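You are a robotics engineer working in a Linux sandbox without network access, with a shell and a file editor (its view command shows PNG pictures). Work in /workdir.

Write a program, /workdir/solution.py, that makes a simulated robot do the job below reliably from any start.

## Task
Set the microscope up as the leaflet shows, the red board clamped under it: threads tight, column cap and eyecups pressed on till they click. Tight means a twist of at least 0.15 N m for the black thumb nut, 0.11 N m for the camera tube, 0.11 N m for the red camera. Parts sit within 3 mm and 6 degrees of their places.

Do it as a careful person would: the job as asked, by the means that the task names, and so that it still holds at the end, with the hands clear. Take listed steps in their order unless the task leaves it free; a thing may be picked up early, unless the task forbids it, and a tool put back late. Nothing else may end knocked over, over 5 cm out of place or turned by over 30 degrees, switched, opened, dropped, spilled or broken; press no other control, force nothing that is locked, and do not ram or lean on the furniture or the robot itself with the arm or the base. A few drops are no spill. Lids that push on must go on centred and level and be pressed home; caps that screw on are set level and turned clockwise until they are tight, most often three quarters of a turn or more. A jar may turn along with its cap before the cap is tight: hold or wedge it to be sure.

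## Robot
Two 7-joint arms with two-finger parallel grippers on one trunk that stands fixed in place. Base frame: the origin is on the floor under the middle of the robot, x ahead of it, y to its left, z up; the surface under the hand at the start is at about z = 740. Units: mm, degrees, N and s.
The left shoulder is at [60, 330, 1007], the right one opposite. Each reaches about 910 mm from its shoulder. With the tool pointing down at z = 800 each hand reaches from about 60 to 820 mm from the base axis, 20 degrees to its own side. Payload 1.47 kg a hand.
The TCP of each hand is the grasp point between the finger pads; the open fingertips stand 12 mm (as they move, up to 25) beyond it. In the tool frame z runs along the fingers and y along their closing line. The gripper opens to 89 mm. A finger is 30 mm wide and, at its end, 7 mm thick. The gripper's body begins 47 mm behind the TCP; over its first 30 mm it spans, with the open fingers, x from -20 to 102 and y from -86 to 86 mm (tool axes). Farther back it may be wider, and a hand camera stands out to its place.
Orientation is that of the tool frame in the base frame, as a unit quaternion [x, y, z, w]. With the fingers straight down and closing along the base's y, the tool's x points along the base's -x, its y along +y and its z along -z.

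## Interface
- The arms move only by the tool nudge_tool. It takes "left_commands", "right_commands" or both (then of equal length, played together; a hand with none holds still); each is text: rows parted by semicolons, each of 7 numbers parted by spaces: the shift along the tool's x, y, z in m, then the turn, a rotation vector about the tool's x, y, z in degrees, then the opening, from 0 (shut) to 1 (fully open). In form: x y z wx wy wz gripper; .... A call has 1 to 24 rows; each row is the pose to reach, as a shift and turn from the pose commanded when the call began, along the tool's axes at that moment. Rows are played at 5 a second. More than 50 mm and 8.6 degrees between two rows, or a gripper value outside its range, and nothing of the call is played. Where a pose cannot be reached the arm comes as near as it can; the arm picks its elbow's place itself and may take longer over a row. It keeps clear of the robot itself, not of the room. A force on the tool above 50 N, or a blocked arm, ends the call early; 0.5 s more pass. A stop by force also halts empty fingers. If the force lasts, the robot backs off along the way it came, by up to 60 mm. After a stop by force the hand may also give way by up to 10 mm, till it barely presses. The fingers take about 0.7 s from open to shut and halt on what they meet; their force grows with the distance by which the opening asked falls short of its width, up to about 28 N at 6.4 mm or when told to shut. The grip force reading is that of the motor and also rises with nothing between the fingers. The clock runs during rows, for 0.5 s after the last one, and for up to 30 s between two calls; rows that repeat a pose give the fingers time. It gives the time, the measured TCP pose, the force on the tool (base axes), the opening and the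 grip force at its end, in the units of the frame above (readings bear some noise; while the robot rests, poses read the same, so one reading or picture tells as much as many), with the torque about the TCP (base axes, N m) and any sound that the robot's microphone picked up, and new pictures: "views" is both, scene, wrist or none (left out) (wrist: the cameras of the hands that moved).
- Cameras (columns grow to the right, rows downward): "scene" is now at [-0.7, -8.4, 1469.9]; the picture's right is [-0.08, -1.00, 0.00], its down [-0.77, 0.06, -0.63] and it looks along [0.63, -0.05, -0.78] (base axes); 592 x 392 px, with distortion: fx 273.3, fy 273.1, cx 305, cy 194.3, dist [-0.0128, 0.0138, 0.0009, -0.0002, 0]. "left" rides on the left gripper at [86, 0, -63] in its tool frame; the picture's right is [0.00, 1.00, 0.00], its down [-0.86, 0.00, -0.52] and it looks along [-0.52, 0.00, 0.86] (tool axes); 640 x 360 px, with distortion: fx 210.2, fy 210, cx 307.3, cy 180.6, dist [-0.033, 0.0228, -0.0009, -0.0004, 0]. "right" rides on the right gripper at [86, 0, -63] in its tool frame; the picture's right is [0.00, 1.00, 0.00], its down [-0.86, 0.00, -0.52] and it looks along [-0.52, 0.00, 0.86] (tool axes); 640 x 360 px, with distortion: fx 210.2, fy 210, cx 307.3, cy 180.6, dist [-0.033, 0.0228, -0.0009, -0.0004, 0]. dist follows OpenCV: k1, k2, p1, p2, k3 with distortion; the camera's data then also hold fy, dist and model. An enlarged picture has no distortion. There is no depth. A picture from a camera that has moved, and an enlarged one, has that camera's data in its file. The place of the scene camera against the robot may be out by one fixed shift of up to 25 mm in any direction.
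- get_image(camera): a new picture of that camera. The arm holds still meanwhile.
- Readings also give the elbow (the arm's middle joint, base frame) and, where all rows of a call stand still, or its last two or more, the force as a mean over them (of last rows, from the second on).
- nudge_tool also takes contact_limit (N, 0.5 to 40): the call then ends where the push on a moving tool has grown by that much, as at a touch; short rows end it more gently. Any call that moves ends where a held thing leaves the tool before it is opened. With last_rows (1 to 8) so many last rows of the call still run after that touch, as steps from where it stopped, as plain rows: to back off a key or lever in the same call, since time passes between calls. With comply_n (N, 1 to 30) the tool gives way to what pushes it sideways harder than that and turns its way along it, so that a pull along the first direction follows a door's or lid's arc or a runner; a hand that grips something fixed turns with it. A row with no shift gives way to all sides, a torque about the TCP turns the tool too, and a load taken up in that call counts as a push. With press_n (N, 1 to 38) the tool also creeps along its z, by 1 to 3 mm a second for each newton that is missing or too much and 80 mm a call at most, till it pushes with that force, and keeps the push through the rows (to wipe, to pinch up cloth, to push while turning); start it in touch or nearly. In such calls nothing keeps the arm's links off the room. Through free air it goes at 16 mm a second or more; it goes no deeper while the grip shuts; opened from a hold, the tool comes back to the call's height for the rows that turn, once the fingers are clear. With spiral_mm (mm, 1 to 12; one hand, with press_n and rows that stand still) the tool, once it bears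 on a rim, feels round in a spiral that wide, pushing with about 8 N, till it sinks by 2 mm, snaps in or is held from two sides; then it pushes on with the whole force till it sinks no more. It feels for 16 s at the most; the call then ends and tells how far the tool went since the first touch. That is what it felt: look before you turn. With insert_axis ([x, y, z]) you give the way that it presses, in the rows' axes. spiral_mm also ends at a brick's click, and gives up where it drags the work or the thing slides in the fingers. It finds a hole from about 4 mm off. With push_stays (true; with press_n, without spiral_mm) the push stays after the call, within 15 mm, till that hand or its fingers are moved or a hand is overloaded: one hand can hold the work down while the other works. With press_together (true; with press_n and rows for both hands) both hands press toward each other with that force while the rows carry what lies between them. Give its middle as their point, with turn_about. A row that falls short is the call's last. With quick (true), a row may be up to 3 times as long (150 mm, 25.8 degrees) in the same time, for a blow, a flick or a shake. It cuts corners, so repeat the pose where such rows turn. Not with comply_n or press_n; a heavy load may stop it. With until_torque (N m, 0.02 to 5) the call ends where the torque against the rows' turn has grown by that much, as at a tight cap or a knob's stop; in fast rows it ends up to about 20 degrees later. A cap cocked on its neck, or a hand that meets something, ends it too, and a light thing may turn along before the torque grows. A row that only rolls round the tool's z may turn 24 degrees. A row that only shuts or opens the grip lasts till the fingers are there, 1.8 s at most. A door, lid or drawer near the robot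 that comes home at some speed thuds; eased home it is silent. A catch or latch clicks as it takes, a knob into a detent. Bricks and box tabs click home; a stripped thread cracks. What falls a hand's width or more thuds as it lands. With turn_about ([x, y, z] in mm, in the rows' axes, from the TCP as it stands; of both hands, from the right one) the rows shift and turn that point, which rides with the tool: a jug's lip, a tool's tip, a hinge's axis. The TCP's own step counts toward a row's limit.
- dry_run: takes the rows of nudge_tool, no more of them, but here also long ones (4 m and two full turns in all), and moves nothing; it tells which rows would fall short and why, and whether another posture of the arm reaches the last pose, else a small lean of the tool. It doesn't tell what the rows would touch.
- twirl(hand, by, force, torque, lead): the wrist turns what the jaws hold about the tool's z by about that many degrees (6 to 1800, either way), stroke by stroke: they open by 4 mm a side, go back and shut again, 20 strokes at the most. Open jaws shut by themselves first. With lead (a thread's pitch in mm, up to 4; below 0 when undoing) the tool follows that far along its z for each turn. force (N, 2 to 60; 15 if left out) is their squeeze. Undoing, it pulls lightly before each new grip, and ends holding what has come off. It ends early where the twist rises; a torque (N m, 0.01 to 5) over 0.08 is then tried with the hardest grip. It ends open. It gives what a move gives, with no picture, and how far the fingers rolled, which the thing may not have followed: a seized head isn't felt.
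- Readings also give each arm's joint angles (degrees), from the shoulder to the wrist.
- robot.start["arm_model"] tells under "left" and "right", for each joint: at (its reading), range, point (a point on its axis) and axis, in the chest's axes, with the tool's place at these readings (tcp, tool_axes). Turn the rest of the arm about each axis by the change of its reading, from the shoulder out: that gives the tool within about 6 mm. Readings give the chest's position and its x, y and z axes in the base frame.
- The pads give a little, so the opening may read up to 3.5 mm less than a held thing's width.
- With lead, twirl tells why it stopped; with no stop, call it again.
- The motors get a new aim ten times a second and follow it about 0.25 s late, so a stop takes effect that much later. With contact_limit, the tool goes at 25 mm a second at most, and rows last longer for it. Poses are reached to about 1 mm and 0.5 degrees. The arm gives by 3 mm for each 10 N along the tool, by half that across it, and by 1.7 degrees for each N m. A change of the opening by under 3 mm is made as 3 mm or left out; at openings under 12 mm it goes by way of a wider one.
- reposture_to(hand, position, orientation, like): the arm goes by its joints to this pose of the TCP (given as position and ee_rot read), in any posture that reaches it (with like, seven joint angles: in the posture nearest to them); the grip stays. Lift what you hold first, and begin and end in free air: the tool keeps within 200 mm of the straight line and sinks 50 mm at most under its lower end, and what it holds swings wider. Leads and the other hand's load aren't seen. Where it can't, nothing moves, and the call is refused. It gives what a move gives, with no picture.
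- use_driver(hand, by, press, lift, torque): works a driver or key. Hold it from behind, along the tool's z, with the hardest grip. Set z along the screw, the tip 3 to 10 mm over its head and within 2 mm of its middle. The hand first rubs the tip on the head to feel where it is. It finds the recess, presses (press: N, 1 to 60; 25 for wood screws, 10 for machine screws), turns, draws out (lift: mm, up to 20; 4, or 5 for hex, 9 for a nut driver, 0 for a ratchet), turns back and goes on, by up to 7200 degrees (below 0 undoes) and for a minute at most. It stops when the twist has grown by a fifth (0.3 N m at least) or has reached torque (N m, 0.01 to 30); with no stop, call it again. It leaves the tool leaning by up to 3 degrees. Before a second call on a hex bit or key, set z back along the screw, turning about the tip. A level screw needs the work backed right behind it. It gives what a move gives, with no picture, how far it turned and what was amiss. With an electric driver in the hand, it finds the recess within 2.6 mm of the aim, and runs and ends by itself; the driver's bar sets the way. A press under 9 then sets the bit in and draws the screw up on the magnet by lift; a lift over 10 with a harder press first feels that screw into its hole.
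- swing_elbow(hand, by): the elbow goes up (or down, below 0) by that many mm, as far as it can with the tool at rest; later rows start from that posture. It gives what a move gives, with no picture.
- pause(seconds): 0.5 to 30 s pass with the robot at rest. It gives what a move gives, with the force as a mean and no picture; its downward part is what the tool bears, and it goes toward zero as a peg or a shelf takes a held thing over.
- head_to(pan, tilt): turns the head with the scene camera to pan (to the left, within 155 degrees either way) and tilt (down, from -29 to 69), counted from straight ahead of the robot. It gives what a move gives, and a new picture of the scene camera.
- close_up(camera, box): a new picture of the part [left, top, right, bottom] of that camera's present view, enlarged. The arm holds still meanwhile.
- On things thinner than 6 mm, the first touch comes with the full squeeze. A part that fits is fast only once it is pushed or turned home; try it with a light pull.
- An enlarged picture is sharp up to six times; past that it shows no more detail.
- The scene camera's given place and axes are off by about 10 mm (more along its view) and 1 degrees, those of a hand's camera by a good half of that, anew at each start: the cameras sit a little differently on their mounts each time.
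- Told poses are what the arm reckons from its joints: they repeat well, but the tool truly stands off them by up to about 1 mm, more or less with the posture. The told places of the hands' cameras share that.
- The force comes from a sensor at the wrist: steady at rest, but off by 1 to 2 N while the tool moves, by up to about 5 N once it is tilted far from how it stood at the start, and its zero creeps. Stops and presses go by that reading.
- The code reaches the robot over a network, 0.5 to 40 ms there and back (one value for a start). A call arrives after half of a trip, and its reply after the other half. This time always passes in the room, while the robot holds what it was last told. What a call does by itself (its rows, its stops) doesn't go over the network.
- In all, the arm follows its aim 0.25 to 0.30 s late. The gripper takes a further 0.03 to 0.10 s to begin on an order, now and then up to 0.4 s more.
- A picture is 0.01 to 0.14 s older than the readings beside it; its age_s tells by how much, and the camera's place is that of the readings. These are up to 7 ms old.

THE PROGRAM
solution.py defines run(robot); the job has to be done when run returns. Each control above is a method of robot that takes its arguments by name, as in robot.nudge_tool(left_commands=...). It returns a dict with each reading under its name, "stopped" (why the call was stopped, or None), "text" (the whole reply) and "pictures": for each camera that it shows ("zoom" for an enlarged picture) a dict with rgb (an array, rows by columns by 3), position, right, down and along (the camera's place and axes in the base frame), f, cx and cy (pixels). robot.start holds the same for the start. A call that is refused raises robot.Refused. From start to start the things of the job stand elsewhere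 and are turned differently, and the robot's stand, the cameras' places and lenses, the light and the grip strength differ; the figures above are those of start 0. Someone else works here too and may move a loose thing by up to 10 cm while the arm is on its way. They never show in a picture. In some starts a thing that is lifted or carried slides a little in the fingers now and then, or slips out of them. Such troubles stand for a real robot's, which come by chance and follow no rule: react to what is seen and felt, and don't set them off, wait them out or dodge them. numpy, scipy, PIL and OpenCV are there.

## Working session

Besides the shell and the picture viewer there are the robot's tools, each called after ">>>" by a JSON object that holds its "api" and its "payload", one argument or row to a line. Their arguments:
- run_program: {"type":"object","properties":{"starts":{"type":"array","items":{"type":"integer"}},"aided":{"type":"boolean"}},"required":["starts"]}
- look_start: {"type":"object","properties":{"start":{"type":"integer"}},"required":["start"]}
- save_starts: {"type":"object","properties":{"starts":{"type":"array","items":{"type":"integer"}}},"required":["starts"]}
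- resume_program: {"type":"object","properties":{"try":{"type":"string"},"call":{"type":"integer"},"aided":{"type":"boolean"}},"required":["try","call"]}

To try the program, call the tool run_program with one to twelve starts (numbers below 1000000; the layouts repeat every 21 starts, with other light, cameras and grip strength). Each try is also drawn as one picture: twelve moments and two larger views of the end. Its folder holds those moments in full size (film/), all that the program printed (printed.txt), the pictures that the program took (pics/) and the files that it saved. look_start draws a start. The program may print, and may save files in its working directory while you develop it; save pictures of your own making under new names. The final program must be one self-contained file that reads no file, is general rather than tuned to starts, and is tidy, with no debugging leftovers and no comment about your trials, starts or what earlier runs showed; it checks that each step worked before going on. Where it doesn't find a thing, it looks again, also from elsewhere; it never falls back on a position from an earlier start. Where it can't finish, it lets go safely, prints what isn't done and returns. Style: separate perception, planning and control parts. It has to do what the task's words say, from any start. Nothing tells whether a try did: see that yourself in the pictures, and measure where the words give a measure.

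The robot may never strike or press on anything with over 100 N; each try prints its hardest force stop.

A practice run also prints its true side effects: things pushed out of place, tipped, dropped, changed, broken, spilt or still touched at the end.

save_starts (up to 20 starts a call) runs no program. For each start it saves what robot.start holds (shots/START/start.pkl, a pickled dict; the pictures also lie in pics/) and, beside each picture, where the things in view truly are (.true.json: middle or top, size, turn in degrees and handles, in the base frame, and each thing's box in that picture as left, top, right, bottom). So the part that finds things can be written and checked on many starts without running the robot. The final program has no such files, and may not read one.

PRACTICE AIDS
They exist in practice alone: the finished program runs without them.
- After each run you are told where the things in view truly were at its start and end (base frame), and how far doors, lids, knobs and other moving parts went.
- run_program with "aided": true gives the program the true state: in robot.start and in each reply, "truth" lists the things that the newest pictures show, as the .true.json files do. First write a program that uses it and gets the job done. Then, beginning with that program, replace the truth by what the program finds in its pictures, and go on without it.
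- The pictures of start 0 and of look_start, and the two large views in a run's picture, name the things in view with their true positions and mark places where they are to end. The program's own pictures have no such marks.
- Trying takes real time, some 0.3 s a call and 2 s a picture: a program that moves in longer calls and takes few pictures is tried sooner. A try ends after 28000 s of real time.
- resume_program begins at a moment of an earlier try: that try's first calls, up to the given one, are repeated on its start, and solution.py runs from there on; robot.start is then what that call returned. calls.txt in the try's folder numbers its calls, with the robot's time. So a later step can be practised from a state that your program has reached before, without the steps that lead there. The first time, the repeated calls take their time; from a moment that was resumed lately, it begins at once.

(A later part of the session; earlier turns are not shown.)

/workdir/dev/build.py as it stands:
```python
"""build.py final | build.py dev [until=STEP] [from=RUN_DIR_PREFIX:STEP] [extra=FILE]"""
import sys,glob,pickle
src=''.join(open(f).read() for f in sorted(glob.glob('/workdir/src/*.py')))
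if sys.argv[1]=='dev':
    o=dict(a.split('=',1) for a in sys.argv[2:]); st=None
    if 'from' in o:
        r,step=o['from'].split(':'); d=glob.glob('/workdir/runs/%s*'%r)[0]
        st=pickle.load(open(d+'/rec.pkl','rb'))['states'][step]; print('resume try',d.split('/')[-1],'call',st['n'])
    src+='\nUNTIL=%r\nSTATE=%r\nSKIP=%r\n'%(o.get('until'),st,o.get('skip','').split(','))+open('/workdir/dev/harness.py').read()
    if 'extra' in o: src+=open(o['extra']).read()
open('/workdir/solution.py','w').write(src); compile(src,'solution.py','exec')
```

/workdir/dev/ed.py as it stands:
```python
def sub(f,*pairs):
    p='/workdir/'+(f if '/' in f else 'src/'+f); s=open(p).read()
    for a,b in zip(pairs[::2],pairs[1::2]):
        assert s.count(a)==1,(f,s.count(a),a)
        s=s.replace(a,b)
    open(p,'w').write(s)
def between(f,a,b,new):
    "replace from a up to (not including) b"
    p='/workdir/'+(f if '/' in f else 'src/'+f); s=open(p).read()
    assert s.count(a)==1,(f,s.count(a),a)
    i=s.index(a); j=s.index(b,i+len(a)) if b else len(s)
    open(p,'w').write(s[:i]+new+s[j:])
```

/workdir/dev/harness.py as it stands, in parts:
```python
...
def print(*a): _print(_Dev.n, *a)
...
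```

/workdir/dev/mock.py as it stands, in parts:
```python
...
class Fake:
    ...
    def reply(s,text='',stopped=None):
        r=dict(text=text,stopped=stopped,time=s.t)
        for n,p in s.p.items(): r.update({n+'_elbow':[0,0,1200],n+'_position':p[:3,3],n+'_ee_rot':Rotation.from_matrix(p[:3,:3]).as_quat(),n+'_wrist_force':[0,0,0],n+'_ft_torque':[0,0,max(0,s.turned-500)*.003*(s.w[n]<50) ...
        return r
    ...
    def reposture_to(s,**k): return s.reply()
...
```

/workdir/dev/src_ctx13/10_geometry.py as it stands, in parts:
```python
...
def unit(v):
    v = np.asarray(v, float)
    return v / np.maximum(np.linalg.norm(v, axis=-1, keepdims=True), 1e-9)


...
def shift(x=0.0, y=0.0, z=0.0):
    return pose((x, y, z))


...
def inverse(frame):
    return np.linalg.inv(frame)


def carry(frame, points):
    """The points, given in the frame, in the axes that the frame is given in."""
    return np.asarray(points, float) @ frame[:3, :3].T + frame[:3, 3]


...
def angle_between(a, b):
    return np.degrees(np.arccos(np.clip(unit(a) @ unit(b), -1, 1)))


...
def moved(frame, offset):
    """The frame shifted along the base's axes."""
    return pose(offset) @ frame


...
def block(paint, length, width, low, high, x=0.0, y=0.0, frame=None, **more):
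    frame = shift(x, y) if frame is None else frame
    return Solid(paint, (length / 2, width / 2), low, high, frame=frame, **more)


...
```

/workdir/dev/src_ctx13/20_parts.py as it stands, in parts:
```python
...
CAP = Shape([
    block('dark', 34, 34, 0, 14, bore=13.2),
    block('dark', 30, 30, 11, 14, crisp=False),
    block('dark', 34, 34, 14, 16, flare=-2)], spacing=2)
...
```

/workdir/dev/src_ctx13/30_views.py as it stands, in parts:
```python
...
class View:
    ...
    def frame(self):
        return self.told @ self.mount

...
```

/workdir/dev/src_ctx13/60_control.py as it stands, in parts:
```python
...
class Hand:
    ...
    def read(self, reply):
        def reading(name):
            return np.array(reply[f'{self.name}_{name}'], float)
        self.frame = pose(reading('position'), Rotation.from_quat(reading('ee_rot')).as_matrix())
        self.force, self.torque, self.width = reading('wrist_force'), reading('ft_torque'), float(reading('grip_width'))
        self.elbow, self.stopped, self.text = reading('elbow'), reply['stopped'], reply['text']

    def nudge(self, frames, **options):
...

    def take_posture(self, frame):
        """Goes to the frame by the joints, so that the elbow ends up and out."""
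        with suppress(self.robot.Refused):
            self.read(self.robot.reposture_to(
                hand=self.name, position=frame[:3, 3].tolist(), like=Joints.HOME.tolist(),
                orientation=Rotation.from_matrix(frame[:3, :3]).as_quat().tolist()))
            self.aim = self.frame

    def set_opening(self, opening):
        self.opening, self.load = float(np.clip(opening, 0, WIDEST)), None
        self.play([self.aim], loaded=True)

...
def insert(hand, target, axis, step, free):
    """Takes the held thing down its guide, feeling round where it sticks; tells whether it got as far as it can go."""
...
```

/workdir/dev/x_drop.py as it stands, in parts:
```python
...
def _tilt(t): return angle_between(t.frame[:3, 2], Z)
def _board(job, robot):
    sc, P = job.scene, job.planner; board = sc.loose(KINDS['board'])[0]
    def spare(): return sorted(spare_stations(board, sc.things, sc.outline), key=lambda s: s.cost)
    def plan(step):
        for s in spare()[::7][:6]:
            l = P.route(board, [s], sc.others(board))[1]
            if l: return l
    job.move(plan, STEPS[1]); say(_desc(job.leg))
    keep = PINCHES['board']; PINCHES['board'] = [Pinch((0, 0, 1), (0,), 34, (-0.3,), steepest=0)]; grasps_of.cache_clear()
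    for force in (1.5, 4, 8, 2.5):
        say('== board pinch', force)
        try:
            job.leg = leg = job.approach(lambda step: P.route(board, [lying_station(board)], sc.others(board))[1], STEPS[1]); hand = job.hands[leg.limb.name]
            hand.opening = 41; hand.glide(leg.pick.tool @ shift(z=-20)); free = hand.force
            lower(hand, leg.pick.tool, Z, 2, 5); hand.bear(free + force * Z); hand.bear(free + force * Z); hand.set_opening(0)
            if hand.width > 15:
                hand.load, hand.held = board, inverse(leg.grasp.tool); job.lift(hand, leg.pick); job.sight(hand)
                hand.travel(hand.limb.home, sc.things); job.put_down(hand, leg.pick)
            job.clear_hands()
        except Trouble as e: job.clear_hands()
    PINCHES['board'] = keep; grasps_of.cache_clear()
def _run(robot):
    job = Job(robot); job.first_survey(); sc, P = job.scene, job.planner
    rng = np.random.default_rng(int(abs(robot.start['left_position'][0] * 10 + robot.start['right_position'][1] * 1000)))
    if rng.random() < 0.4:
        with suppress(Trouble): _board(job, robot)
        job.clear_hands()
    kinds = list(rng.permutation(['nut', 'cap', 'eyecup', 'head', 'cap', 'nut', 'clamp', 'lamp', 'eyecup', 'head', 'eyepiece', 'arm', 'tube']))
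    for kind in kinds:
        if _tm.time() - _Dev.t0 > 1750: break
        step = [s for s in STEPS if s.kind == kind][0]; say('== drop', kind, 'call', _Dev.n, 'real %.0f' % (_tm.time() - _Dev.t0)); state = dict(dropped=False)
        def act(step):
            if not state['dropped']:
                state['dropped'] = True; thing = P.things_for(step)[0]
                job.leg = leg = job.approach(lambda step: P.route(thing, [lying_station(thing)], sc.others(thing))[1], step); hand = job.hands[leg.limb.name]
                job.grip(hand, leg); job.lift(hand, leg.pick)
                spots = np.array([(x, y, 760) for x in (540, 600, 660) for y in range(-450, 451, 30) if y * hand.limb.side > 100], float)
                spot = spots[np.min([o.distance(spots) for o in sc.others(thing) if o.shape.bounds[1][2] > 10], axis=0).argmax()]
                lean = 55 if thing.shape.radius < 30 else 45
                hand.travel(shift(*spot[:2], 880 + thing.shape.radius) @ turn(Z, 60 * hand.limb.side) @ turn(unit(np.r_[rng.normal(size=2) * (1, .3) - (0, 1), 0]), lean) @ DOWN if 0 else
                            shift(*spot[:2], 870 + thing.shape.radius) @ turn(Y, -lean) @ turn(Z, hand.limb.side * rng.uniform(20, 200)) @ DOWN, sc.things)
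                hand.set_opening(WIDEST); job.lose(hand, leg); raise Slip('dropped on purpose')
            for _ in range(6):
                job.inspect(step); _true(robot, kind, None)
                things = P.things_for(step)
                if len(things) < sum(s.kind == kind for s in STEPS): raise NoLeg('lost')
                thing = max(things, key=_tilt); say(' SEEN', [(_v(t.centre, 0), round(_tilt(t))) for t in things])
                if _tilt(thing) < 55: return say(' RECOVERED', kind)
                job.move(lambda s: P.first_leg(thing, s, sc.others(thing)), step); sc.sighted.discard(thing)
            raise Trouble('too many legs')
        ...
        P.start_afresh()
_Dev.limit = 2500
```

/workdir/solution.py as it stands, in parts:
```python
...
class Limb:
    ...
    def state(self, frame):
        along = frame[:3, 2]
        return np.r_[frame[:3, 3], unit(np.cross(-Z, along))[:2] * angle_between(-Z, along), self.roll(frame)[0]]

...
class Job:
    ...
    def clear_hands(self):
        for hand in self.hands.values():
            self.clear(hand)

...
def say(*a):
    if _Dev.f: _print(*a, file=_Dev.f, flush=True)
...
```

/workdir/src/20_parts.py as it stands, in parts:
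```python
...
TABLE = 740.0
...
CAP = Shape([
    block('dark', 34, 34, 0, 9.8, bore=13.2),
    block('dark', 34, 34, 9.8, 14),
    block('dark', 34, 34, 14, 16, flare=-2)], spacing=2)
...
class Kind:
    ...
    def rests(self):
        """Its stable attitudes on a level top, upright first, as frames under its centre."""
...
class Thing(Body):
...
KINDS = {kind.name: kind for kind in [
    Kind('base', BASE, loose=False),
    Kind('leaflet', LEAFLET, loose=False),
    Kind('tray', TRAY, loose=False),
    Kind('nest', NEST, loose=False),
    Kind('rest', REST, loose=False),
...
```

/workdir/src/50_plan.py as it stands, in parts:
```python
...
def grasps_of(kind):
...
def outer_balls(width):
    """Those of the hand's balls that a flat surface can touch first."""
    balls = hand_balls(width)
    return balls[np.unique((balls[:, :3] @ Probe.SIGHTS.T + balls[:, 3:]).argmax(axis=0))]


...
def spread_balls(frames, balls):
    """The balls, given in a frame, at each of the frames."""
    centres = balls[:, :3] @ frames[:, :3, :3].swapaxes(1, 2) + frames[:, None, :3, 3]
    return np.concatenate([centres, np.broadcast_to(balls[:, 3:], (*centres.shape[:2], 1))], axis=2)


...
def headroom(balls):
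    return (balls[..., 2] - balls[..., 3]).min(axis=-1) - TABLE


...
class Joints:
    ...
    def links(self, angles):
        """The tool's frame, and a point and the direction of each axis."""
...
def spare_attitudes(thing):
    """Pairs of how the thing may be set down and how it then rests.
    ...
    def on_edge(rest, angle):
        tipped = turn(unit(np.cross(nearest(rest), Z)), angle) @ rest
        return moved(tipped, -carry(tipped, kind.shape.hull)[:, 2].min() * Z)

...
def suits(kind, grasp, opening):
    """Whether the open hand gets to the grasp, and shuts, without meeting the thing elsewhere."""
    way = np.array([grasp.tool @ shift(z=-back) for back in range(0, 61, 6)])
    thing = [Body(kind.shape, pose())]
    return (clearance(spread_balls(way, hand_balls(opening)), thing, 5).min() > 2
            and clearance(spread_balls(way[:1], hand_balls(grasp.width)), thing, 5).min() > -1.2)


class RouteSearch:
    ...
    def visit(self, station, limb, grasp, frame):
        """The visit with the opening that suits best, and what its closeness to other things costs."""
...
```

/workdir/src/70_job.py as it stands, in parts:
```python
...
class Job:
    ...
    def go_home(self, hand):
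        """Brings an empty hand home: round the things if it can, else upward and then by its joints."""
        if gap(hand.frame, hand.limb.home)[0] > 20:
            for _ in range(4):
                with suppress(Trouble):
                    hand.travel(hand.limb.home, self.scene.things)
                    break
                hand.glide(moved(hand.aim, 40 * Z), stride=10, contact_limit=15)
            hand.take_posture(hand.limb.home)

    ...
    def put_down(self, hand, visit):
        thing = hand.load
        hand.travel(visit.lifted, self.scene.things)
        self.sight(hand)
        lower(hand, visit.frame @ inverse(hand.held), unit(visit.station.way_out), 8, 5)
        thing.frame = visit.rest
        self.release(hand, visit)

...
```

```bash
cd /workdir/dev; export OMP_NUM_THREADS=1 OPENBLAS_NUM_THREADS=1; cat > /tmp/e2.py <<'E'
from ed import *
sub('20_parts.py', """    block('dark', 34, 34, 0, 9.8, bore=13.2),
""", """    block('dark', 34, 34, 0, 14, bore=13.2),
""")
sub('60_control.py', """        self.elbow, self.stopped, self.text = reading('elbow'), reply['stopped'], reply['text']
""", """        self.elbow, self.angles = reading('elbow'), reading('joint angles')
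        self.stopped, self.text = reply['stopped'], reply['text']
""")
between('60_control.py', "    def take_posture(self, frame):", "    def set_opening(", '''    def take_posture(self, frame, angles):
        """Goes to the frame by the joints, so that they end near these angles; tells whether it could."""
        with suppress(self.robot.Refused):
            self.read(self.robot.reposture_to(
                hand=self.name, position=frame[:3, 3].tolist(), like=angles.tolist(),
                orientation=Rotation.from_matrix(frame[:3, :3]).as_quat().tolist()))
            self.aim = self.frame
            return True
        return False

    def unwind(self):
        """Brings the joints home, the elbow up and out; a wrist that has flipped over goes first, bit by bit."""
        joints = self.limb.joints
        if not self.take_posture(self.limb.home, joints.HOME) and self.angles[5] < 0:
            for angles in np.linspace(self.angles, np.r_[self.angles[:4], joints.HOME[4:]], 9)[1:]:
                self.take_posture(joints.links(angles)[0], angles)
            self.take_posture(self.limb.home, joints.HOME)

''')
sub('70_job.py', "            hand.take_posture(hand.limb.home)", "            hand.unwind()")
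E
PYTHONPATH=. python3 /tmp/e2.py; sed -n '/def take_posture/,/def push/p' ../src/60_control.py; grep -n "HOME" ../src/*.py; (timeout 550 python3 p5.py 024_start2 2 nut board cap > /tmp/o1 2>&1 & timeout 550 python3 p5.py 024_start4 2 lamp holder zoom > /tmp/o2 2>&1; wait); cat /tmp/o1 /tmp/o2
```

```text
    def take_posture(self, frame, angles):
        """Goes to the frame by the joints, so that they end near these angles; tells whether it could."""
        with suppress(self.robot.Refused):
            self.read(self.robot.reposture_to(
                hand=self.name, position=frame[:3, 3].tolist(), like=angles.tolist(),
                orientation=Rotation.from_matrix(frame[:3, :3]).as_quat().tolist()))
            self.aim = self.frame
            return True
        return False

    def unwind(self):
        """Brings the joints home, the elbow up and out; a wrist that has flipped over goes first, bit by bit."""
        joints = self.limb.joints
        if not self.take_posture(self.limb.home, joints.HOME) and self.angles[5] < 0:
            for angles in np.linspace(self.angles, np.r_[self.angles[:4], joints.HOME[4:]], 9)[1:]:
                self.take_posture(joints.links(angles)[0], angles)
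            self.take_posture(self.limb.home, joints.HOME)

    def set_opening(self, opening):
        self.opening, self.load = float(np.clip(opening, 0, WIDEST)), None
        self.play([self.aim], loaded=True)

    def push(self, direction, newtons, rows, **options):
../src/50_plan.py:236:    HOME = np.array([-134.0, 67, 139, 131, -39, 105, -104])
../src/50_plan.py:255:        angles = self.HOME
../src/60_control.py:120:        if not self.take_posture(self.limb.home, joints.HOME) and self.angles[5] < 0:
../src/60_control.py:121:            for angles in np.linspace(self.angles, np.r_[self.angles[:4], joints.HOME[4:]], 9)[1:]:
../src/60_control.py:123:            self.take_posture(self.limb.home, joints.HOME)
board tilt 0 up [0. 0. 1.] NO@0(763,-151) 1/l0 4s
board tilt 90 up [ 1. -0.  0.] NO@0(768,-280) NO@0(722,309) 19s
board tilt 90 up [-1.  0. -0.] NO@0(723,-350) 2/l30 21s
board tilt 90 up [0. 1. 0.] NO@0(687,124) 2/l29 14s
board tilt 168 up [-0.2  0.1 -1. ] NO@0(779,-205) NO@0(677,-297) 24s
board tilt 168 up [ 0.2  0.1 -1. ] NO@0(639,272) NO@0(612,228) 24s
board tilt 90 up [ 0. -1. -0.] NO@0(767,-79) NO@0(729,-301) 36s
nut tilt 0 up [0. 0. 1.] 1/l0 1/l0 7s
nut tilt 90 up [ 0.9 -0.5 -0. ] 2/l30 3/l40 38s
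nut tilt 180 up [ 0.  0. -1.] NO@0(780,-190) NO@0(646,245) 23s
nut tilt 41 up [-0.6  0.3  0.8] 1/l27 1/l21 6s
cap tilt 0 up [0. 0. 1.] 1/l15 1/l28 1s
cap tilt 90 up [ 1. -0. -0.] 1/l48 2/l40 6s
cap tilt 180 up [ 0.  0. -1.] 3/l40 3/l48 28s
holder tilt 0 up [0. 0. 1.] 1/l15 2/l8 5s
holder tilt 90 up [-1. -0.  0.] 2/l54 4/l49 39s
holder tilt 90 up [ 0. -1. -0.] 2/l48 2/l48 18s
holder tilt 138 up [ 0.7  0.  -0.7] 4/l59 NO@1(444,-58) 242s
holder tilt 180 up [-0. -0. -1.] 2/l48 3/l48 18s
zoom tilt 0 up [0. 0. 1.] 1/l0 1/l27 1s
zoom tilt 113 up [-0.9 -0.  -0.4] 2/l43 2/l50 15s
zoom tilt 180 up [-0. -0. -1.] 4/l49 4/l49 172s
zoom tilt 90 up [-1.  0. -0.] 2/l39 2/l39 15s
zoom tilt 65 up [-0.9 -0.   0.4] 1/l37 1/l41 1s
zoom tilt 90 up [1.  0.3 0. ] 3/l42 2/l49 17s
```

```bash
cd /workdir/dev; export OMP_NUM_THREADS=1 OPENBLAS_NUM_THREADS=1; cat > /tmp/a6.py <<'E'
import sys; sys.path.insert(0,'/workdir/dev'); from sh import *
K=KINDS['nut']; up=K.rests[2]; th=Thing(K,shift(z=TABLE)@up)
print([ (round(angle_between(a[:3,2],Z)),round(angle_between(b[:3,2],Z))) for a,b in spare_attitudes(th)])
def ok(fr,g):
    out=[]
    for sp in K.turns:
        t=fr@sp@g.tool
        if t[2,2]<-0.3 and headroom(spread_balls(t[None],outer_balls(g.width)))[0]>1.2: out.append(round(angle_between(t[:3,2],-Z)))
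    return min(out) if out else None
for g in grasps_of(K):
    a=ok(th.frame,g)
    if a is not None and a>=15 and abs(g.width-24)<1:
        print(round(angle_between(g.tool[:3,2],-Z)),np.round(inverse(g.tool)[:3,3],1),a,[ok(shift(z=TABLE)@at,g) for at,_ in spare_attitudes(th)],suits(K,g,31))
E
python3 /tmp/a6.py
```

```text
[(0, 0), (180, 180), (105, 90), (56, 41)]
145 [ 4.6  0.  17.3] 35 [None, 35, None, None] True
145 [-4.6  0.  17.3] 35 [None, 35, None, None] True
158 [ 5.8  0.  15.1] 22 [None, 22, None, None] True
158 [ 5.8  0.  16.6] 22 [None, 22, None, None] True
158 [-5.8 -0.  15.1] 22 [None, 22, None, None] True
158 [-5.8 -0.  16.6] 22 [None, 22, None, None] True
```

```bash
cd /workdir/dev; export OMP_NUM_THREADS=1 OPENBLAS_NUM_THREADS=1; cat > /tmp/e3.py <<'E'
from ed import *
sub('50_plan.py', "return moved(tipped, -carry(tipped, kind.shape.hull)[:, 2].min() * Z)", "return moved(tipped, (4.5 - carry(tipped, kind.shape.hull)[:, 2].min()) * Z)")
sub('70_job.py', "unit(visit.station.way_out), 8, 5)", "unit(visit.station.way_out), 8, 7)")
E
PYTHONPATH=. python3 /tmp/e3.py; python3 /tmp/a6.py; (timeout 500 python3 p5.py 024_start2 3 nut > /tmp/o1 2>&1 & timeout 500 python3 p5.py 024_start4 2 lamp > /tmp/o2 2>&1; wait); cat /tmp/o1 /tmp/o2
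```

```text
[(0, 0), (180, 180), (105, 90), (56, 41)]
145 [ 4.6  0.  17.3] 35 [None, 35, 40, None] True
145 [-4.6  0.  17.3] 35 [None, 35, 40, None] True
158 [ 5.8  0.  15.1] 22 [None, 22, None, None] True
158 [ 5.8  0.  16.6] 22 [None, 22, None, None] True
158 [-5.8 -0.  15.1] 22 [None, 22, None, None] True
158 [-5.8 -0.  16.6] 22 [None, 22, None, None] True
nut tilt 0 up [0. 0. 1.] 1/l14 1/l0 1/l0 10s
nut tilt 90 up [ 0.9 -0.5 -0. ] 2/l40 2/l33 2/l33 42s
nut tilt 180 up [ 0.  0. -1.] 4/l39 3/l41 3/l41 205s
nut tilt 41 up [-0.6  0.3  0.8] 1/l21 1/l33 1/l33 7s
lamp tilt 0 up [0. 0. 1.] 1/l15 NO@0(756,-147) 396s
lamp tilt 90 up [0. 1. 0.] 2/l49 2/l59 17s
lamp tilt 146 up [-0.6  0.  -0.8] 2/l42 2/l47 8s
lamp tilt 72 up [-1.   0.   0.3] 1/l37 2/l42 9s
lamp tilt 77 up [-0.8 -0.5  0.2] 2/l37 1/l60 14s
lamp tilt 90 up [ 1.  0. -0.] 2/l49 NO@0(779,-211) 16s
```

```bash
cd /workdir/dev; python3 - <<'E'
s=open('x_drop.py').read()
a=s.index('def _board'); b=s.index('def _run')
s=s[:a]+s[b:]
s=s.replace("""    if rng.random() < 0.4:
        with suppress(Trouble): _board(job, robot)
        job.clear_hands()
""","")
s=s.replace("list(rng.permutation(['nut', 'cap', 'eyecup', 'head', 'cap', 'nut', 'clamp', 'lamp', 'eyecup', 'head', 'eyepiece', 'arm', 'tube']))","['nut', 'cap', 'board', 'nut', 'cap', 'nut', 'cap', 'eyecup', 'nut', 'cap', 'nut', 'cap', 'lamp', 'nut', 'cap']")
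s=s.replace("if _tilt(thing) < 55: return say(' RECOVERED', kind)","if _tilt(thing) < 55 and (kind != 'board' or state.get('moved')): return say(' RECOVERED', kind)\n                state['moved'] = True")
s=s.replace("870 + thing.shape.radius","845 + thing.shape.radius").replace("> 1750","> 1900").replace("_Dev.limit = 2500","_Dev.limit = 2700")
open('x_drop.py','w').write(s)
E
python3 build.py dev extra=x_drop.py; python3 -m pyflakes ../solution.py | head
```

```text
python3.13: No module named pyflakes
```

>>> {"api": "run_program", "payload": {
  "starts": [2,4,5,11,17,18],
  "aided": true
}}

```text
start 2: the program ran to its end; ended at 2101 s after 997 calls; force stops 0; side effects: none; picture: runs/026_start2/film.png
truly, at the start (base frame, mm): blue board holder middle [674.0, -278.0, 757.0], turned -94.0 degrees; red logic board middle [551.0, -235.0, 755.0], turned -86.0 degrees; toe clamp middle [556.0, -315.0, 757.0], turned -86.0 degrees; toe clamp middle [561.0, -382.0, 757.0], turned -86.0 degrees; height sleeve middle [778.0, 52.0, 795.0], turned -73.0 degrees; focus arm middle [805.0, 246.0, 778.0], turned -13.0 degrees; zoom body middle [565.0, 347.0, 794.0], turned 59.0 degrees; binocular head middle [461.0, 166.0, 791.0], turned 91.0 degrees; eyepiece middle [719.0, 421.0, 764.0], turned -67.0 degrees; eyepiece middle [486.0, 84.0, 764.0], turned -172.0 degrees; spot lamp middle [661.0, -416.0, 787.0], turned 69.0 degrees; spot lamp middle [833.0, -246.0, 787.0], turned -89.0 degrees; black thumb nut middle [508.0, -527.0, 746.0], turned 90.0 degrees; black thumb nut middle [477.0, -5.0, 746.0], turned -38.0 degrees; column cap middle [438.0, -294.0, 752.0], turned 0.0 degrees; rubber eyecup middle [452.0, -124.0, 747.0],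 turned -32.0 degrees
truly, at the end (base frame, mm): 
78 left nut: dropped on purpose
157 cap: dropped on purpose
203 cap: it is not found, or no hand can take it
238 cap: it is not found, or no hand can take it
267 cap: it is not found, or no hand can take it
279 board: dropped on purpose
359 left nut: dropped on purpose
407 cap: it is not found, or no hand can take it
442 cap: it is not found, or no hand can take it
475 cap: it is not found, or no hand can take it
506 cap: it is not found, or no hand can take it
519 left nut: dropped on purpose
681 left nut: too many legs
837 left nut: too many legs
997 left nut: too many legs
997 calls 997 placed 0 real 2241s

start 4: the program ran to its end; ended at 2460 s after 1179 calls; force stops 0; side effects: ms nut1 on the floor; picture: runs/026_start4/film.png
truly, at the start (base frame, mm): blue board holder middle [829.0, -121.0, 757.0], turned 76.0 degrees; red logic board middle [552.0, -345.0, 755.0], turned -90.0 degrees; toe clamp middle [552.0, -425.0, 757.0], turned -90.0 degrees; toe clamp middle [552.0, -492.0, 757.0], turned -90.0 degrees; height sleeve middle [839.0, 51.0, 795.0], turned 84.0 degrees; focus arm middle [679.0, 296.0, 776.0], turned -70.0 degrees; zoom body middle [658.0, 96.0, 794.0], turned 144.0 degrees; binocular head middle [470.0, 234.0, 785.0], turned 5.0 degrees; eyepiece middle [530.0, 367.0, 764.0], turned -53.0 degrees; eyepiece middle [494.0, -143.0, 764.0], turned 101.0 degrees; spot lamp middle [630.0, -304.0, 787.0], turned -46.0 degrees; spot lamp middle [676.0, -464.0, 787.0], turned 81.0 degrees; black thumb nut middle [450.0, -648.0, 746.0], turned -46.0 degrees; black thumb nut middle [743.0, -295.0, 746.0], turned -150.0 degrees; column cap middle [744.0,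 -534.0, 748.0], turned 57.0 degrees; rubber eyecup middle [490.0, -513.0, 753.0], turned -69.0 degrees
truly, at the end (base frame, mm): blue board holder middle [829.0, -121.0, 757.0], turned 76.0 degrees; red logic board middle [711.0, -303.0, 742.0], turned -100.0 degrees; toe clamp middle [552.0, -425.0, 757.0], turned -90.0 degrees; toe clamp middle [552.0, -492.0, 757.0], turned -90.0 degrees; height sleeve middle [839.0, 51.0, 795.0], turned 84.0 degrees; focus arm middle [679.0, 296.0, 776.0], turned -70.0 degrees; zoom body middle [658.0, 96.0, 794.0], turned 144.0 degrees; binocular head middle [470.0, 234.0, 785.0], turned 5.0 degrees; eyepiece middle [530.0, 367.0, 764.0], turned -53.0 degrees; eyepiece middle [494.0, -143.0, 764.0], turned 101.0 degrees; spot lamp middle [604.0, -290.0, 787.0], turned -49.0 degrees; spot lamp middle [676.0, -464.0, 787.0], turned 81.0 degrees; black thumb nut middle [450.0, -648.0, 746.0], turned -46.0 degrees; black thumb nut middle [207.0, 961.0, 10.0], turned 99.0 degrees; column cap middle [466.0, -201.0, 748.0], turned 60.0 degrees; rubber eyecup middle [490.0, -513.0, 753.0], turned -69.0 degrees
78 left nut: dropped on purpose
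117 left nut: lost
146 left nut: lost
200 cap: dropped on purpose
279 cap: lost
374 board: dropped on purpose
420 board: the fingers did not get hold of it
469 left nut: dropped on purpose
588 cap: dropped on purpose
671 cap: lost
766 left nut: dropped on purpose
799 left nut: lost
834 left nut: it is not found, or no hand can take it
863 left nut: it is not found, or no hand can take it
875 cap: dropped on purpose
1040 cap: lost
1096 cap: lost
1179 calls 1179 placed 0 real 2429s

start 5: the program ran to its end; ended at 2121 s after 987 calls; force stops 0; side effects: none; picture: runs/026_start5/film.png
truly, at the start (base frame, mm): blue board holder middle [725.0, -346.0, 757.0], turned 0.0 degrees; red logic board middle [552.0, -145.0, 755.0], turned -90.0 degrees; toe clamp middle [552.0, -225.0, 757.0], turned -90.0 degrees; toe clamp middle [552.0, -292.0, 757.0], turned -90.0 degrees; height sleeve middle [892.0, 304.0, 795.0], turned -135.0 degrees; focus arm middle [825.0, 484.0, 776.0], turned -122.0 degrees; zoom body middle [708.0, 327.0, 794.0], turned 105.0 degrees; binocular head middle [538.0, 270.0, 791.0], turned -18.0 degrees; eyepiece middle [411.0, 343.0, 764.0], turned 30.0 degrees; eyepiece middle [448.0, 455.0, 764.0], turned -108.0 degrees; spot lamp middle [664.0, -179.0, 787.0], turned 174.0 degrees; spot lamp middle [726.0, -268.0, 787.0], turned 81.0 degrees; black thumb nut middle [442.0, -358.0, 750.0], turned 27.0 degrees; black thumb nut middle [844.0, -24.0, 746.0], turned -34.0 degrees; column cap middle [416.0, -309.0, 748.0], turned 176.0 degrees; rubber eyecup middle [438.0, -19.0, 747.0], turned 168.0 degrees
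truly, at the end (base frame, mm): 
45 left nut: the fingers did not get hold of it
100 cap: dropped on purpose
253 board: dropped on purpose
297 board: the fingers did not get hold of it
348 left nut: dropped on purpose
458 left nut: it is not where it was
507 cap: dropped on purpose
599 cap: lost
781 cap: lost
987 cap: too many legs
987 calls 987 placed 0 real 2190s

start 11: the program ran to its end; ended at 2001 s after 1010 calls; force stops 0; side effects: ms nut0 on the floor; picture: runs/026_start11/film.png
truly, at the start (base frame, mm): blue board holder middle [763.0, -206.0, 757.0], turned -103.0 degrees; red logic board middle [552.0, -145.0, 755.0], turned -90.0 degrees; toe clamp middle [552.0, -225.0, 757.0], turned -90.0 degrees; toe clamp middle [552.0, -292.0, 757.0], turned -90.0 degrees; height sleeve middle [890.0, 215.0, 795.0], turned 94.0 degrees; focus arm middle [782.0, 400.0, 775.0], turned -135.0 degrees; zoom body middle [496.0, 443.0, 794.0], turned 165.0 degrees; binocular head middle [524.0, 320.0, 791.0], turned 171.0 degrees; eyepiece middle [503.0, 181.0, 764.0], turned -21.0 degrees; eyepiece middle [461.0, 102.0, 764.0], turned -6.0 degrees; spot lamp middle [603.0, -433.0, 787.0], turned 157.0 degrees; spot lamp middle [838.0, 34.0, 787.0], turned -178.0 degrees; black thumb nut middle [433.0, -237.0, 746.0], turned -130.0 degrees; black thumb nut middle [437.0, -21.0, 746.0], turned -96.0 degrees; column cap middle [482.0, -167.0, 754.0], turned -2.0 degrees; rubber eyecup middle [645.0, -256.0, 747.0], turned 18.0 degrees
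truly, at the end (base frame, mm): blue board holder middle [763.0, -206.0, 757.0], turned -103.0 degrees; red logic board middle [658.0, -444.0, 742.0], turned -123.0 degrees; toe clamp middle [552.0, -225.0, 757.0], turned -90.0 degrees; toe clamp middle [552.0, -292.0, 757.0], turned -90.0 degrees; height sleeve middle [890.0, 215.0, 795.0], turned 94.0 degrees; focus arm middle [782.0, 400.0, 775.0], turned -135.0 degrees; zoom body middle [496.0, 443.0, 794.0], turned 165.0 degrees; binocular head middle [524.0, 320.0, 791.0], turned 171.0 degrees; eyepiece middle [503.0, 181.0, 764.0], turned -21.0 degrees; eyepiece middle [461.0, 102.0, 764.0], turned -6.0 degrees; spot lamp middle [603.0, -433.0, 787.0], turned 157.0 degrees; spot lamp middle [838.0, 34.0, 787.0], turned -178.0 degrees; black thumb nut middle [369.0, -900.0, 12.0], turned 14.0 degrees; black thumb nut middle [586.0, -447.0, 746.0], turned 157.0 degrees; column cap middle [490.0, -477.0, 748.0], turned -90.0 degrees; rubber eyecup middle [645.0, -256.0, 747.0], turned 18.0 degrees
48 left nut: dropped on purpose
112 cap: dropped on purpose
163 board: dropped on purpose
216 board: the fingers did not get hold of it
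267 left nut: dropped on purpose
337 cap: dropped on purpose
443 cap: the fingers did not get hold of it
571 cap: lost
633 cap: lost
645 left nut: dropped on purpose
678 left nut: lost
722 left nut: it is not where it was
760 left nut: lost
774 cap: dropped on purpose
870 left eyecup: dropped on purpose
917 left nut: it is not found, or no hand can take it
950 left nut: lost
979 left nut: lost
1010 left nut: lost
1010 calls 1010 placed 0 real 2079s

start 17: the program ran to its end; ended at 1813 s after 889 calls; force stops 0; side effects: none; picture: runs/026_start17/film.png
truly, at the start (base frame, mm): blue board holder middle [683.0, -212.0, 757.0], turned -41.0 degrees; red logic board middle [552.0, -145.0, 755.0], turned -90.0 degrees; toe clamp middle [552.0, -225.0, 757.0], turned -90.0 degrees; toe clamp middle [552.0, -292.0, 757.0], turned -90.0 degrees; height sleeve middle [839.0, 275.0, 795.0], turned -102.0 degrees; focus arm middle [762.0, 496.0, 770.0], turned 133.0 degrees; zoom body middle [668.0, 247.0, 794.0], turned -108.0 degrees; binocular head middle [452.0, 407.0, 785.0], turned 6.0 degrees; eyepiece middle [775.0, 320.0, 764.0], turned 175.0 degrees; eyepiece middle [596.0, 531.0, 764.0], turned -83.0 degrees; spot lamp middle [792.0, 12.0, 787.0], turned -148.0 degrees; spot lamp middle [799.0, -238.0, 787.0], turned -48.0 degrees; black thumb nut middle [500.0, 75.0, 746.0], turned 95.0 degrees; black thumb nut middle [596.0, -110.0, 747.0], turned -74.0 degrees; column cap middle [794.0, -375.0, 748.0], turned -62.0 degrees; rubber eyecup middle [462.0, -191.0, 753.0], turned 77.0 degrees
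truly, at the end (base frame, mm): blue board holder middle [683.0, -212.0, 757.0], turned -41.0 degrees; red logic board middle [679.0, -362.0, 742.0], turned -117.0 degrees; toe clamp middle [552.0, -225.0, 757.0], turned -90.0 degrees; toe clamp middle [552.0, -292.0, 757.0], turned -90.0 degrees; height sleeve middle [839.0, 275.0, 795.0], turned -102.0 degrees; focus arm middle [762.0, 496.0, 770.0], turned 133.0 degrees; zoom body middle [668.0, 246.0, 794.0], turned -108.0 degrees; binocular head middle [452.0, 407.0, 785.0], turned 6.0 degrees; eyepiece middle [775.0, 320.0, 764.0], turned 175.0 degrees; eyepiece middle [596.0, 531.0, 764.0], turned -83.0 degrees; spot lamp middle [792.0, 12.0, 787.0], turned -148.0 degrees; spot lamp middle [799.0, -238.0, 787.0], turned -48.0 degrees; black thumb nut middle [715.0, 258.0, 746.0], turned -26.0 degrees; black thumb nut middle [596.0, -110.0, 747.0], turned -74.0 degrees; column cap middle [836.0, 315.0, 757.0], turned 127.0 degrees; rubber eyecup middle [451.0, 15.0, 747.0], turned 155.0 degrees
48 left nut: dropped on purpose
103 cap: dropped on purpose
215 cap: lost
255 cap: the fingers did not get hold of it
340 cap: lost
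352 board: dropped on purpose
396 board: the fingers did not get hold of it
433 left nut: it is not found, or no hand can take it
476 cap: dropped on purpose
536 cap: lost
637 left nut: it is not found, or no hand can take it
681 cap: dropped on purpose
718 cap: it is not found, or no hand can take it
747 cap: it is not found, or no hand can take it
778 cap: it is not found, or no hand can take it
790 left eyecup: dropped on purpose
856 left eyecup: lost
889 calls 889 placed 0 real 1977s

start 18: the program ran to its end; ended at 2347 s after 1125 calls; force stops 0; side effects: none; picture: runs/026_start18/film.png
truly, at the start (base frame, mm): blue board holder middle [656.0, -198.0, 757.0], turned -87.0 degrees; red logic board middle [551.0, -161.0, 755.0], turned -96.0 degrees; toe clamp middle [542.0, -240.0, 757.0], turned -96.0 degrees; toe clamp middle [535.0, -307.0, 757.0], turned -96.0 degrees; height sleeve middle [919.0, 167.0, 795.0], turned -149.0 degrees; focus arm middle [703.0, 452.0, 780.0], turned -90.0 degrees; zoom body middle [706.0, 337.0, 794.0], turned 15.0 degrees; binocular head middle [547.0, 322.0, 791.0], turned 11.0 degrees; eyepiece middle [487.0, 48.0, 764.0], turned 74.0 degrees; eyepiece middle [482.0, 436.0, 764.0], turned -99.0 degrees; spot lamp middle [808.0, -21.0, 787.0], turned -115.0 degrees; spot lamp middle [819.0, -300.0, 787.0], turned 24.0 degrees; black thumb nut middle [492.0, 123.0, 746.0], turned 79.0 degrees; black thumb nut middle [733.0, -167.0, 746.0], turned -179.0 degrees; column cap middle [474.0, -486.0, 748.0], turned 55.0 degrees; rubber eyecup middle [460.0, -166.0, 753.0], turned -121.0 degrees
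truly, at the end (base frame, mm): blue board holder middle [656.0, -198.0, 757.0], turned -87.0 degrees; red logic board middle [465.0, 151.0, 742.0], turned -60.0 degrees; toe clamp middle [542.0, -240.0, 757.0], turned -96.0 degrees; toe clamp middle [535.0, -307.0, 757.0], turned -96.0 degrees; height sleeve middle [919.0, 167.0, 795.0], turned -149.0 degrees; focus arm middle [703.0, 452.0, 780.0], turned -90.0 degrees; zoom body middle [706.0, 337.0, 794.0], turned 15.0 degrees; binocular head middle [547.0, 322.0, 791.0], turned 11.0 degrees; eyepiece middle [487.0, 48.0, 764.0], turned 74.0 degrees; eyepiece middle [482.0, 436.0, 764.0], turned -99.0 degrees; spot lamp middle [808.0, -21.0, 787.0], turned -115.0 degrees; spot lamp middle [819.0, -300.0, 787.0], turned 24.0 degrees; black thumb nut middle [881.0, 167.0, 746.0], turned 86.0 degrees; black thumb nut middle [733.0, -167.0, 746.0], turned -179.0 degrees; column cap middle [641.0, -345.0, 748.0], turned 179.0 degrees; rubber eyecup middle [460.0, -166.0, 753.0], turned -121.0 degrees
48 left nut: dropped on purpose
149 cap: dropped on purpose
249 cap: the arm did not get there
386 cap: lost
577 cap: too many legs
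589 board: dropped on purpose
664 left nut: dropped on purpose
724 cap: dropped on purpose
786 cap: lost
969 cap: too many legs
1125 cap: it is not found, or no hand can take it
1125 calls 1125 placed 0 real 2322s
```

```bash
cd /workdir; cat > dev/dx.sh <<'E'
#!/bin/bash
for d in /workdir/runs/$1_start*; do echo "#### $d"; grep -E "== |TRUE|SEEN|RECOVERED|FAILED|TROUBLE" $d/log.txt | grep -v purpose | sed -E "s/ call [0-9]+ real [0-9]+//; s/== drop/\n/; s/ TRUE [a-z]+ /T:/; s/ SEEN /S:/; s/[][()']//g; s/ !! TROUBLE /!/" | cut -c1-70 | tr '\n' '~' | sed 's/~~/\n/g; s/~/|/g; s/  */ /g' | grep -E "^\|? ?($2)" | cut -c1-${W:-900}; echo; done
E
chmod +x dev/dx.sh; dev/dx.sh 026 "cap|board"
```

```text
#### /workdir/runs/026_start11
 cap|T:879,-610,748 t180|S:885 -615 748, 0| RECOVERED cap
 board|T:658,-431,742 t180|S:659 -433 748, 0|!the fingers did not get hold of it|T:658,-431,742 t180|S:657 -430 742, 0| RECOVERED board
 cap|T:697,-470,748 t180|S:697 -471 748, 180|T:475,-42,748 t180|S:467 -43 764, 98|T:490,-456,748 t180|S:492 -459 754, 158|!the fingers did not get hold of it|T:432,-422,748 t180|S:433 -423 748, 180|T:|S:465 -41 763, 96|T:|S:492 -460 757, 172|T:|!lost|T:|S:475 -42 748, 180|T:490,-456,748 t180|!lost| FAILED cap
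 cap|T:699,-398,757 t90|S:698 -397 757, 90|T:470,-20,757 t90|S:469 -20 757, 90|T:490,-477,748 t0|S:490 -477 748, 0| RECOVERED cap

#### /workdir/runs/026_start17
 cap|T:618,-342,748 t180|S:618 -342 748, 180|T:|S:466 126 748, 180|T:482,-10,748 t180|S:474 -6 764, 94|T:465,118,748 t180|!lost|T:465,118,748 t180|S:466 118 748, 180|!the fingers did not get hold of it|T:515,173,748 t180|S:515 173 748, 180|T:457,136,748 t180|S:453 136 754, 161|T:482,-28,748 t180|!lost| FAILED cap
 board|T:669,-359,742 t0|S:669 -359 742, 0|!the fingers did not get hold of it|T:679,-362,742 t0|S:678 -362 742, 0| RECOVERED board
 cap|T:667,312,748 t180|S:667 312 748, 180|T:|!lost|T:|S:475 142 748, 180|T:482,-11,748 t180|S:475 -11 760, 161|T:466,103,757 t90|S:466 102 757, 90|T:467,3,748 t0|S:468 3 748, 0| RECOVERED cap
 cap|T:836,315,757 t90|S:836 314 758, 95|!it is not found, or no hand can take it|T:836,315,757 t90|S:836 314 758, 95|!it is not found, or no hand can take it|T:836,315,757 t90|S:836 314 758, 95|!it is not found, or no hand can take it| FAILED cap

#### /workdir/runs/026_start18
 cap|T:703,-431,748 t180|S:703 -432 748, 180|T:|S:464 151 748, 180|T:|S:492 -459 753, 141|!the arm did not get there|T:|S:491 -457 748, 180|T:480,161,748 t180|S:478 160 754, 161|T:|S:493 -459 755, 149|T:|S:477 158 759, 167|T:490,-444,748 t180|!lost|T:490,-444,748 t180|S:490 -444 748, 180|T:482,160,748 t180|S:480 160 754, 157|T:|S:481 -485 758, 91|T:482,160,748 t180|S:481 159 755, 148|T:490,-456,748 t180|S:491 -458 753, 162|T:482,160,748 t180|S:478 159 760, 159|!too many legs| FAILED cap
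 board|T:|S:728 -350 742, 0|T:|S:468 150 742, 0| RECOVERED board
 cap|T:|S:724 -267 748, 180|T:488,-466,748 t180|!lost|T:488,-466,748 t180|S:488 -465 748, 180|T:639,-344,748 t180|S:643 -345 753, 165|T:491,-457,748 t180|S:493 -460 753, 162|T:643,-339,748 t180|S:645 -342 754, 164|T:491,-501,748 t180|S:491 -501 748, 180|T:640,-336,748 t180|S:640 -337 750, 172|!too many legs|T:491,-500,748 t180|S:491 -500 748, 180|T:640,-336,748 t180|S:645 -338 754, 163|T:491,-501,748 t180|S:491 -501 748, 180|T:639,-338,748 t180|S:640 -338 748, 180|T:491,-500,748 t180|S:491 -500 748, 180|T:641,-345,748 t180|S:642 -354 757, 113|!it is not found, or no hand can take it| FAILED cap|

#### /workdir/runs/026_start2
 cap|T:850,-258,757 t90|S:849 -258 757, 90|!it is not found, or no hand can take it|T:850,-258,757 t90|S:849 -258 757, 90|!it is not found, or no hand can take it|T:850,-258,757 t90|S:849 -258 757, 90|!it is not found, or no hand can take it| FAILED cap
 board|T:653,-374,742 t180|S:654 -375 742, 0|T:492,-75,742 t180|S:494 -75 742, 0| RECOVERED board
 cap|!it is not found, or no hand can take it|T:850,-258,757 t90|S:849 -258 757, 90|!it is not found, or no hand can take it|T:850,-258,757 t90|S:849 -258 757, 90|!it is not found, or no hand can take it|T:850,-258,757 t90|S:849 -258 757, 90|!it is not found, or no hand can take it| FAILED cap

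#### /workdir/runs/026_start4
 cap|T:|S:651 -303 748, 180|T:|S:465 -225 748, 180|T:449,-192,748 t180|!lost|T:449,-192,748 t180|S:449 -193 748, 180|T:463,-51,757 t90|S:462 -51 757, 90|T:468,-202,748 t0|S:467 -202 748, 0| RECOVERED cap
 board|T:696,-302,742 t0|S:695 -302 742, 0|!the fingers did not get hold of it|T:702,-304,742 t0|S:702 -305 742, 0| RECOVERED board
 cap|T:653,-280,748 t180|S:653 -280 748, 180|T:466,-225,748 t180|S:466 -226 748, 180|T:449,-192,748 t180|!lost|T:449,-192,748 t180|S:449 -193 748, 180|T:490,-247,757 t90|S:490 -249 757, 90|T:445,-183,748 t0|S:445 -183 748, 0| RECOVERED cap
 cap|T:605,-374,751 t171|S:605 -375 751, 172|T:466,-50,748 t180|S:465 -50 748, 180|T:500,-241,748 t180|S:506 -245 762, 177|T:449,-191,748 t180|S:445 -190 757, 148|T:482,-40,748 t180|S:468 -44 758, 97|T:490,-241,748 t180|!lost|T:490,-241,748 t180|S:489 -242 748, 180|T:449,-191,748 t180|!lost|T:449,-191,748 t180|S:449 -192 748, 180|T:463,-50,757 t90|S:464 -50 757, 90|T:466,-201,748 t0|S:466 -202 748, 0| RECOVERED cap|

#### /workdir/runs/026_start5
 cap|T:|S:655 -267 748, 180|T:|S:492 -483 752, 162|T:|S:471 57 758, 147|T:490,-488,757 t90|S:490 -487 757, 90|T:469,86,748 t0|S:470 85 748, 0| RECOVERED cap
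 board|T:658,-270,742 t0|S:659 -270 742, 0|!the fingers did not get hold of it|T:656,-278,742 t0|S:657 -278 742, 0| RECOVERED board
 cap|T:616,537,748 t180|S:616 536 748, 180|T:482,86,748 t180|S:480 85 752, 162|T:|!lost|T:|S:490 -483 748, 180|T:|S:470 58 758, 148|T:489,-481,748 t180|S:493 -486 758, 169|T:|S:470 58 763, 110|T:490,-480,748 t180|S:494 -483 752, 162|T:|!lost|T:|S:476 56 748, 180|T:490,-481,748 t180|S:489 -486 763, 90|T:475,57,748 t180|S:467 58 766, 130|T:490,-481,748 t180|S:494 -486 758, 169|T:|S:465 57 764, 146|T:|S:494 -486 758, 171|!too many legs| FAILED cap|
```

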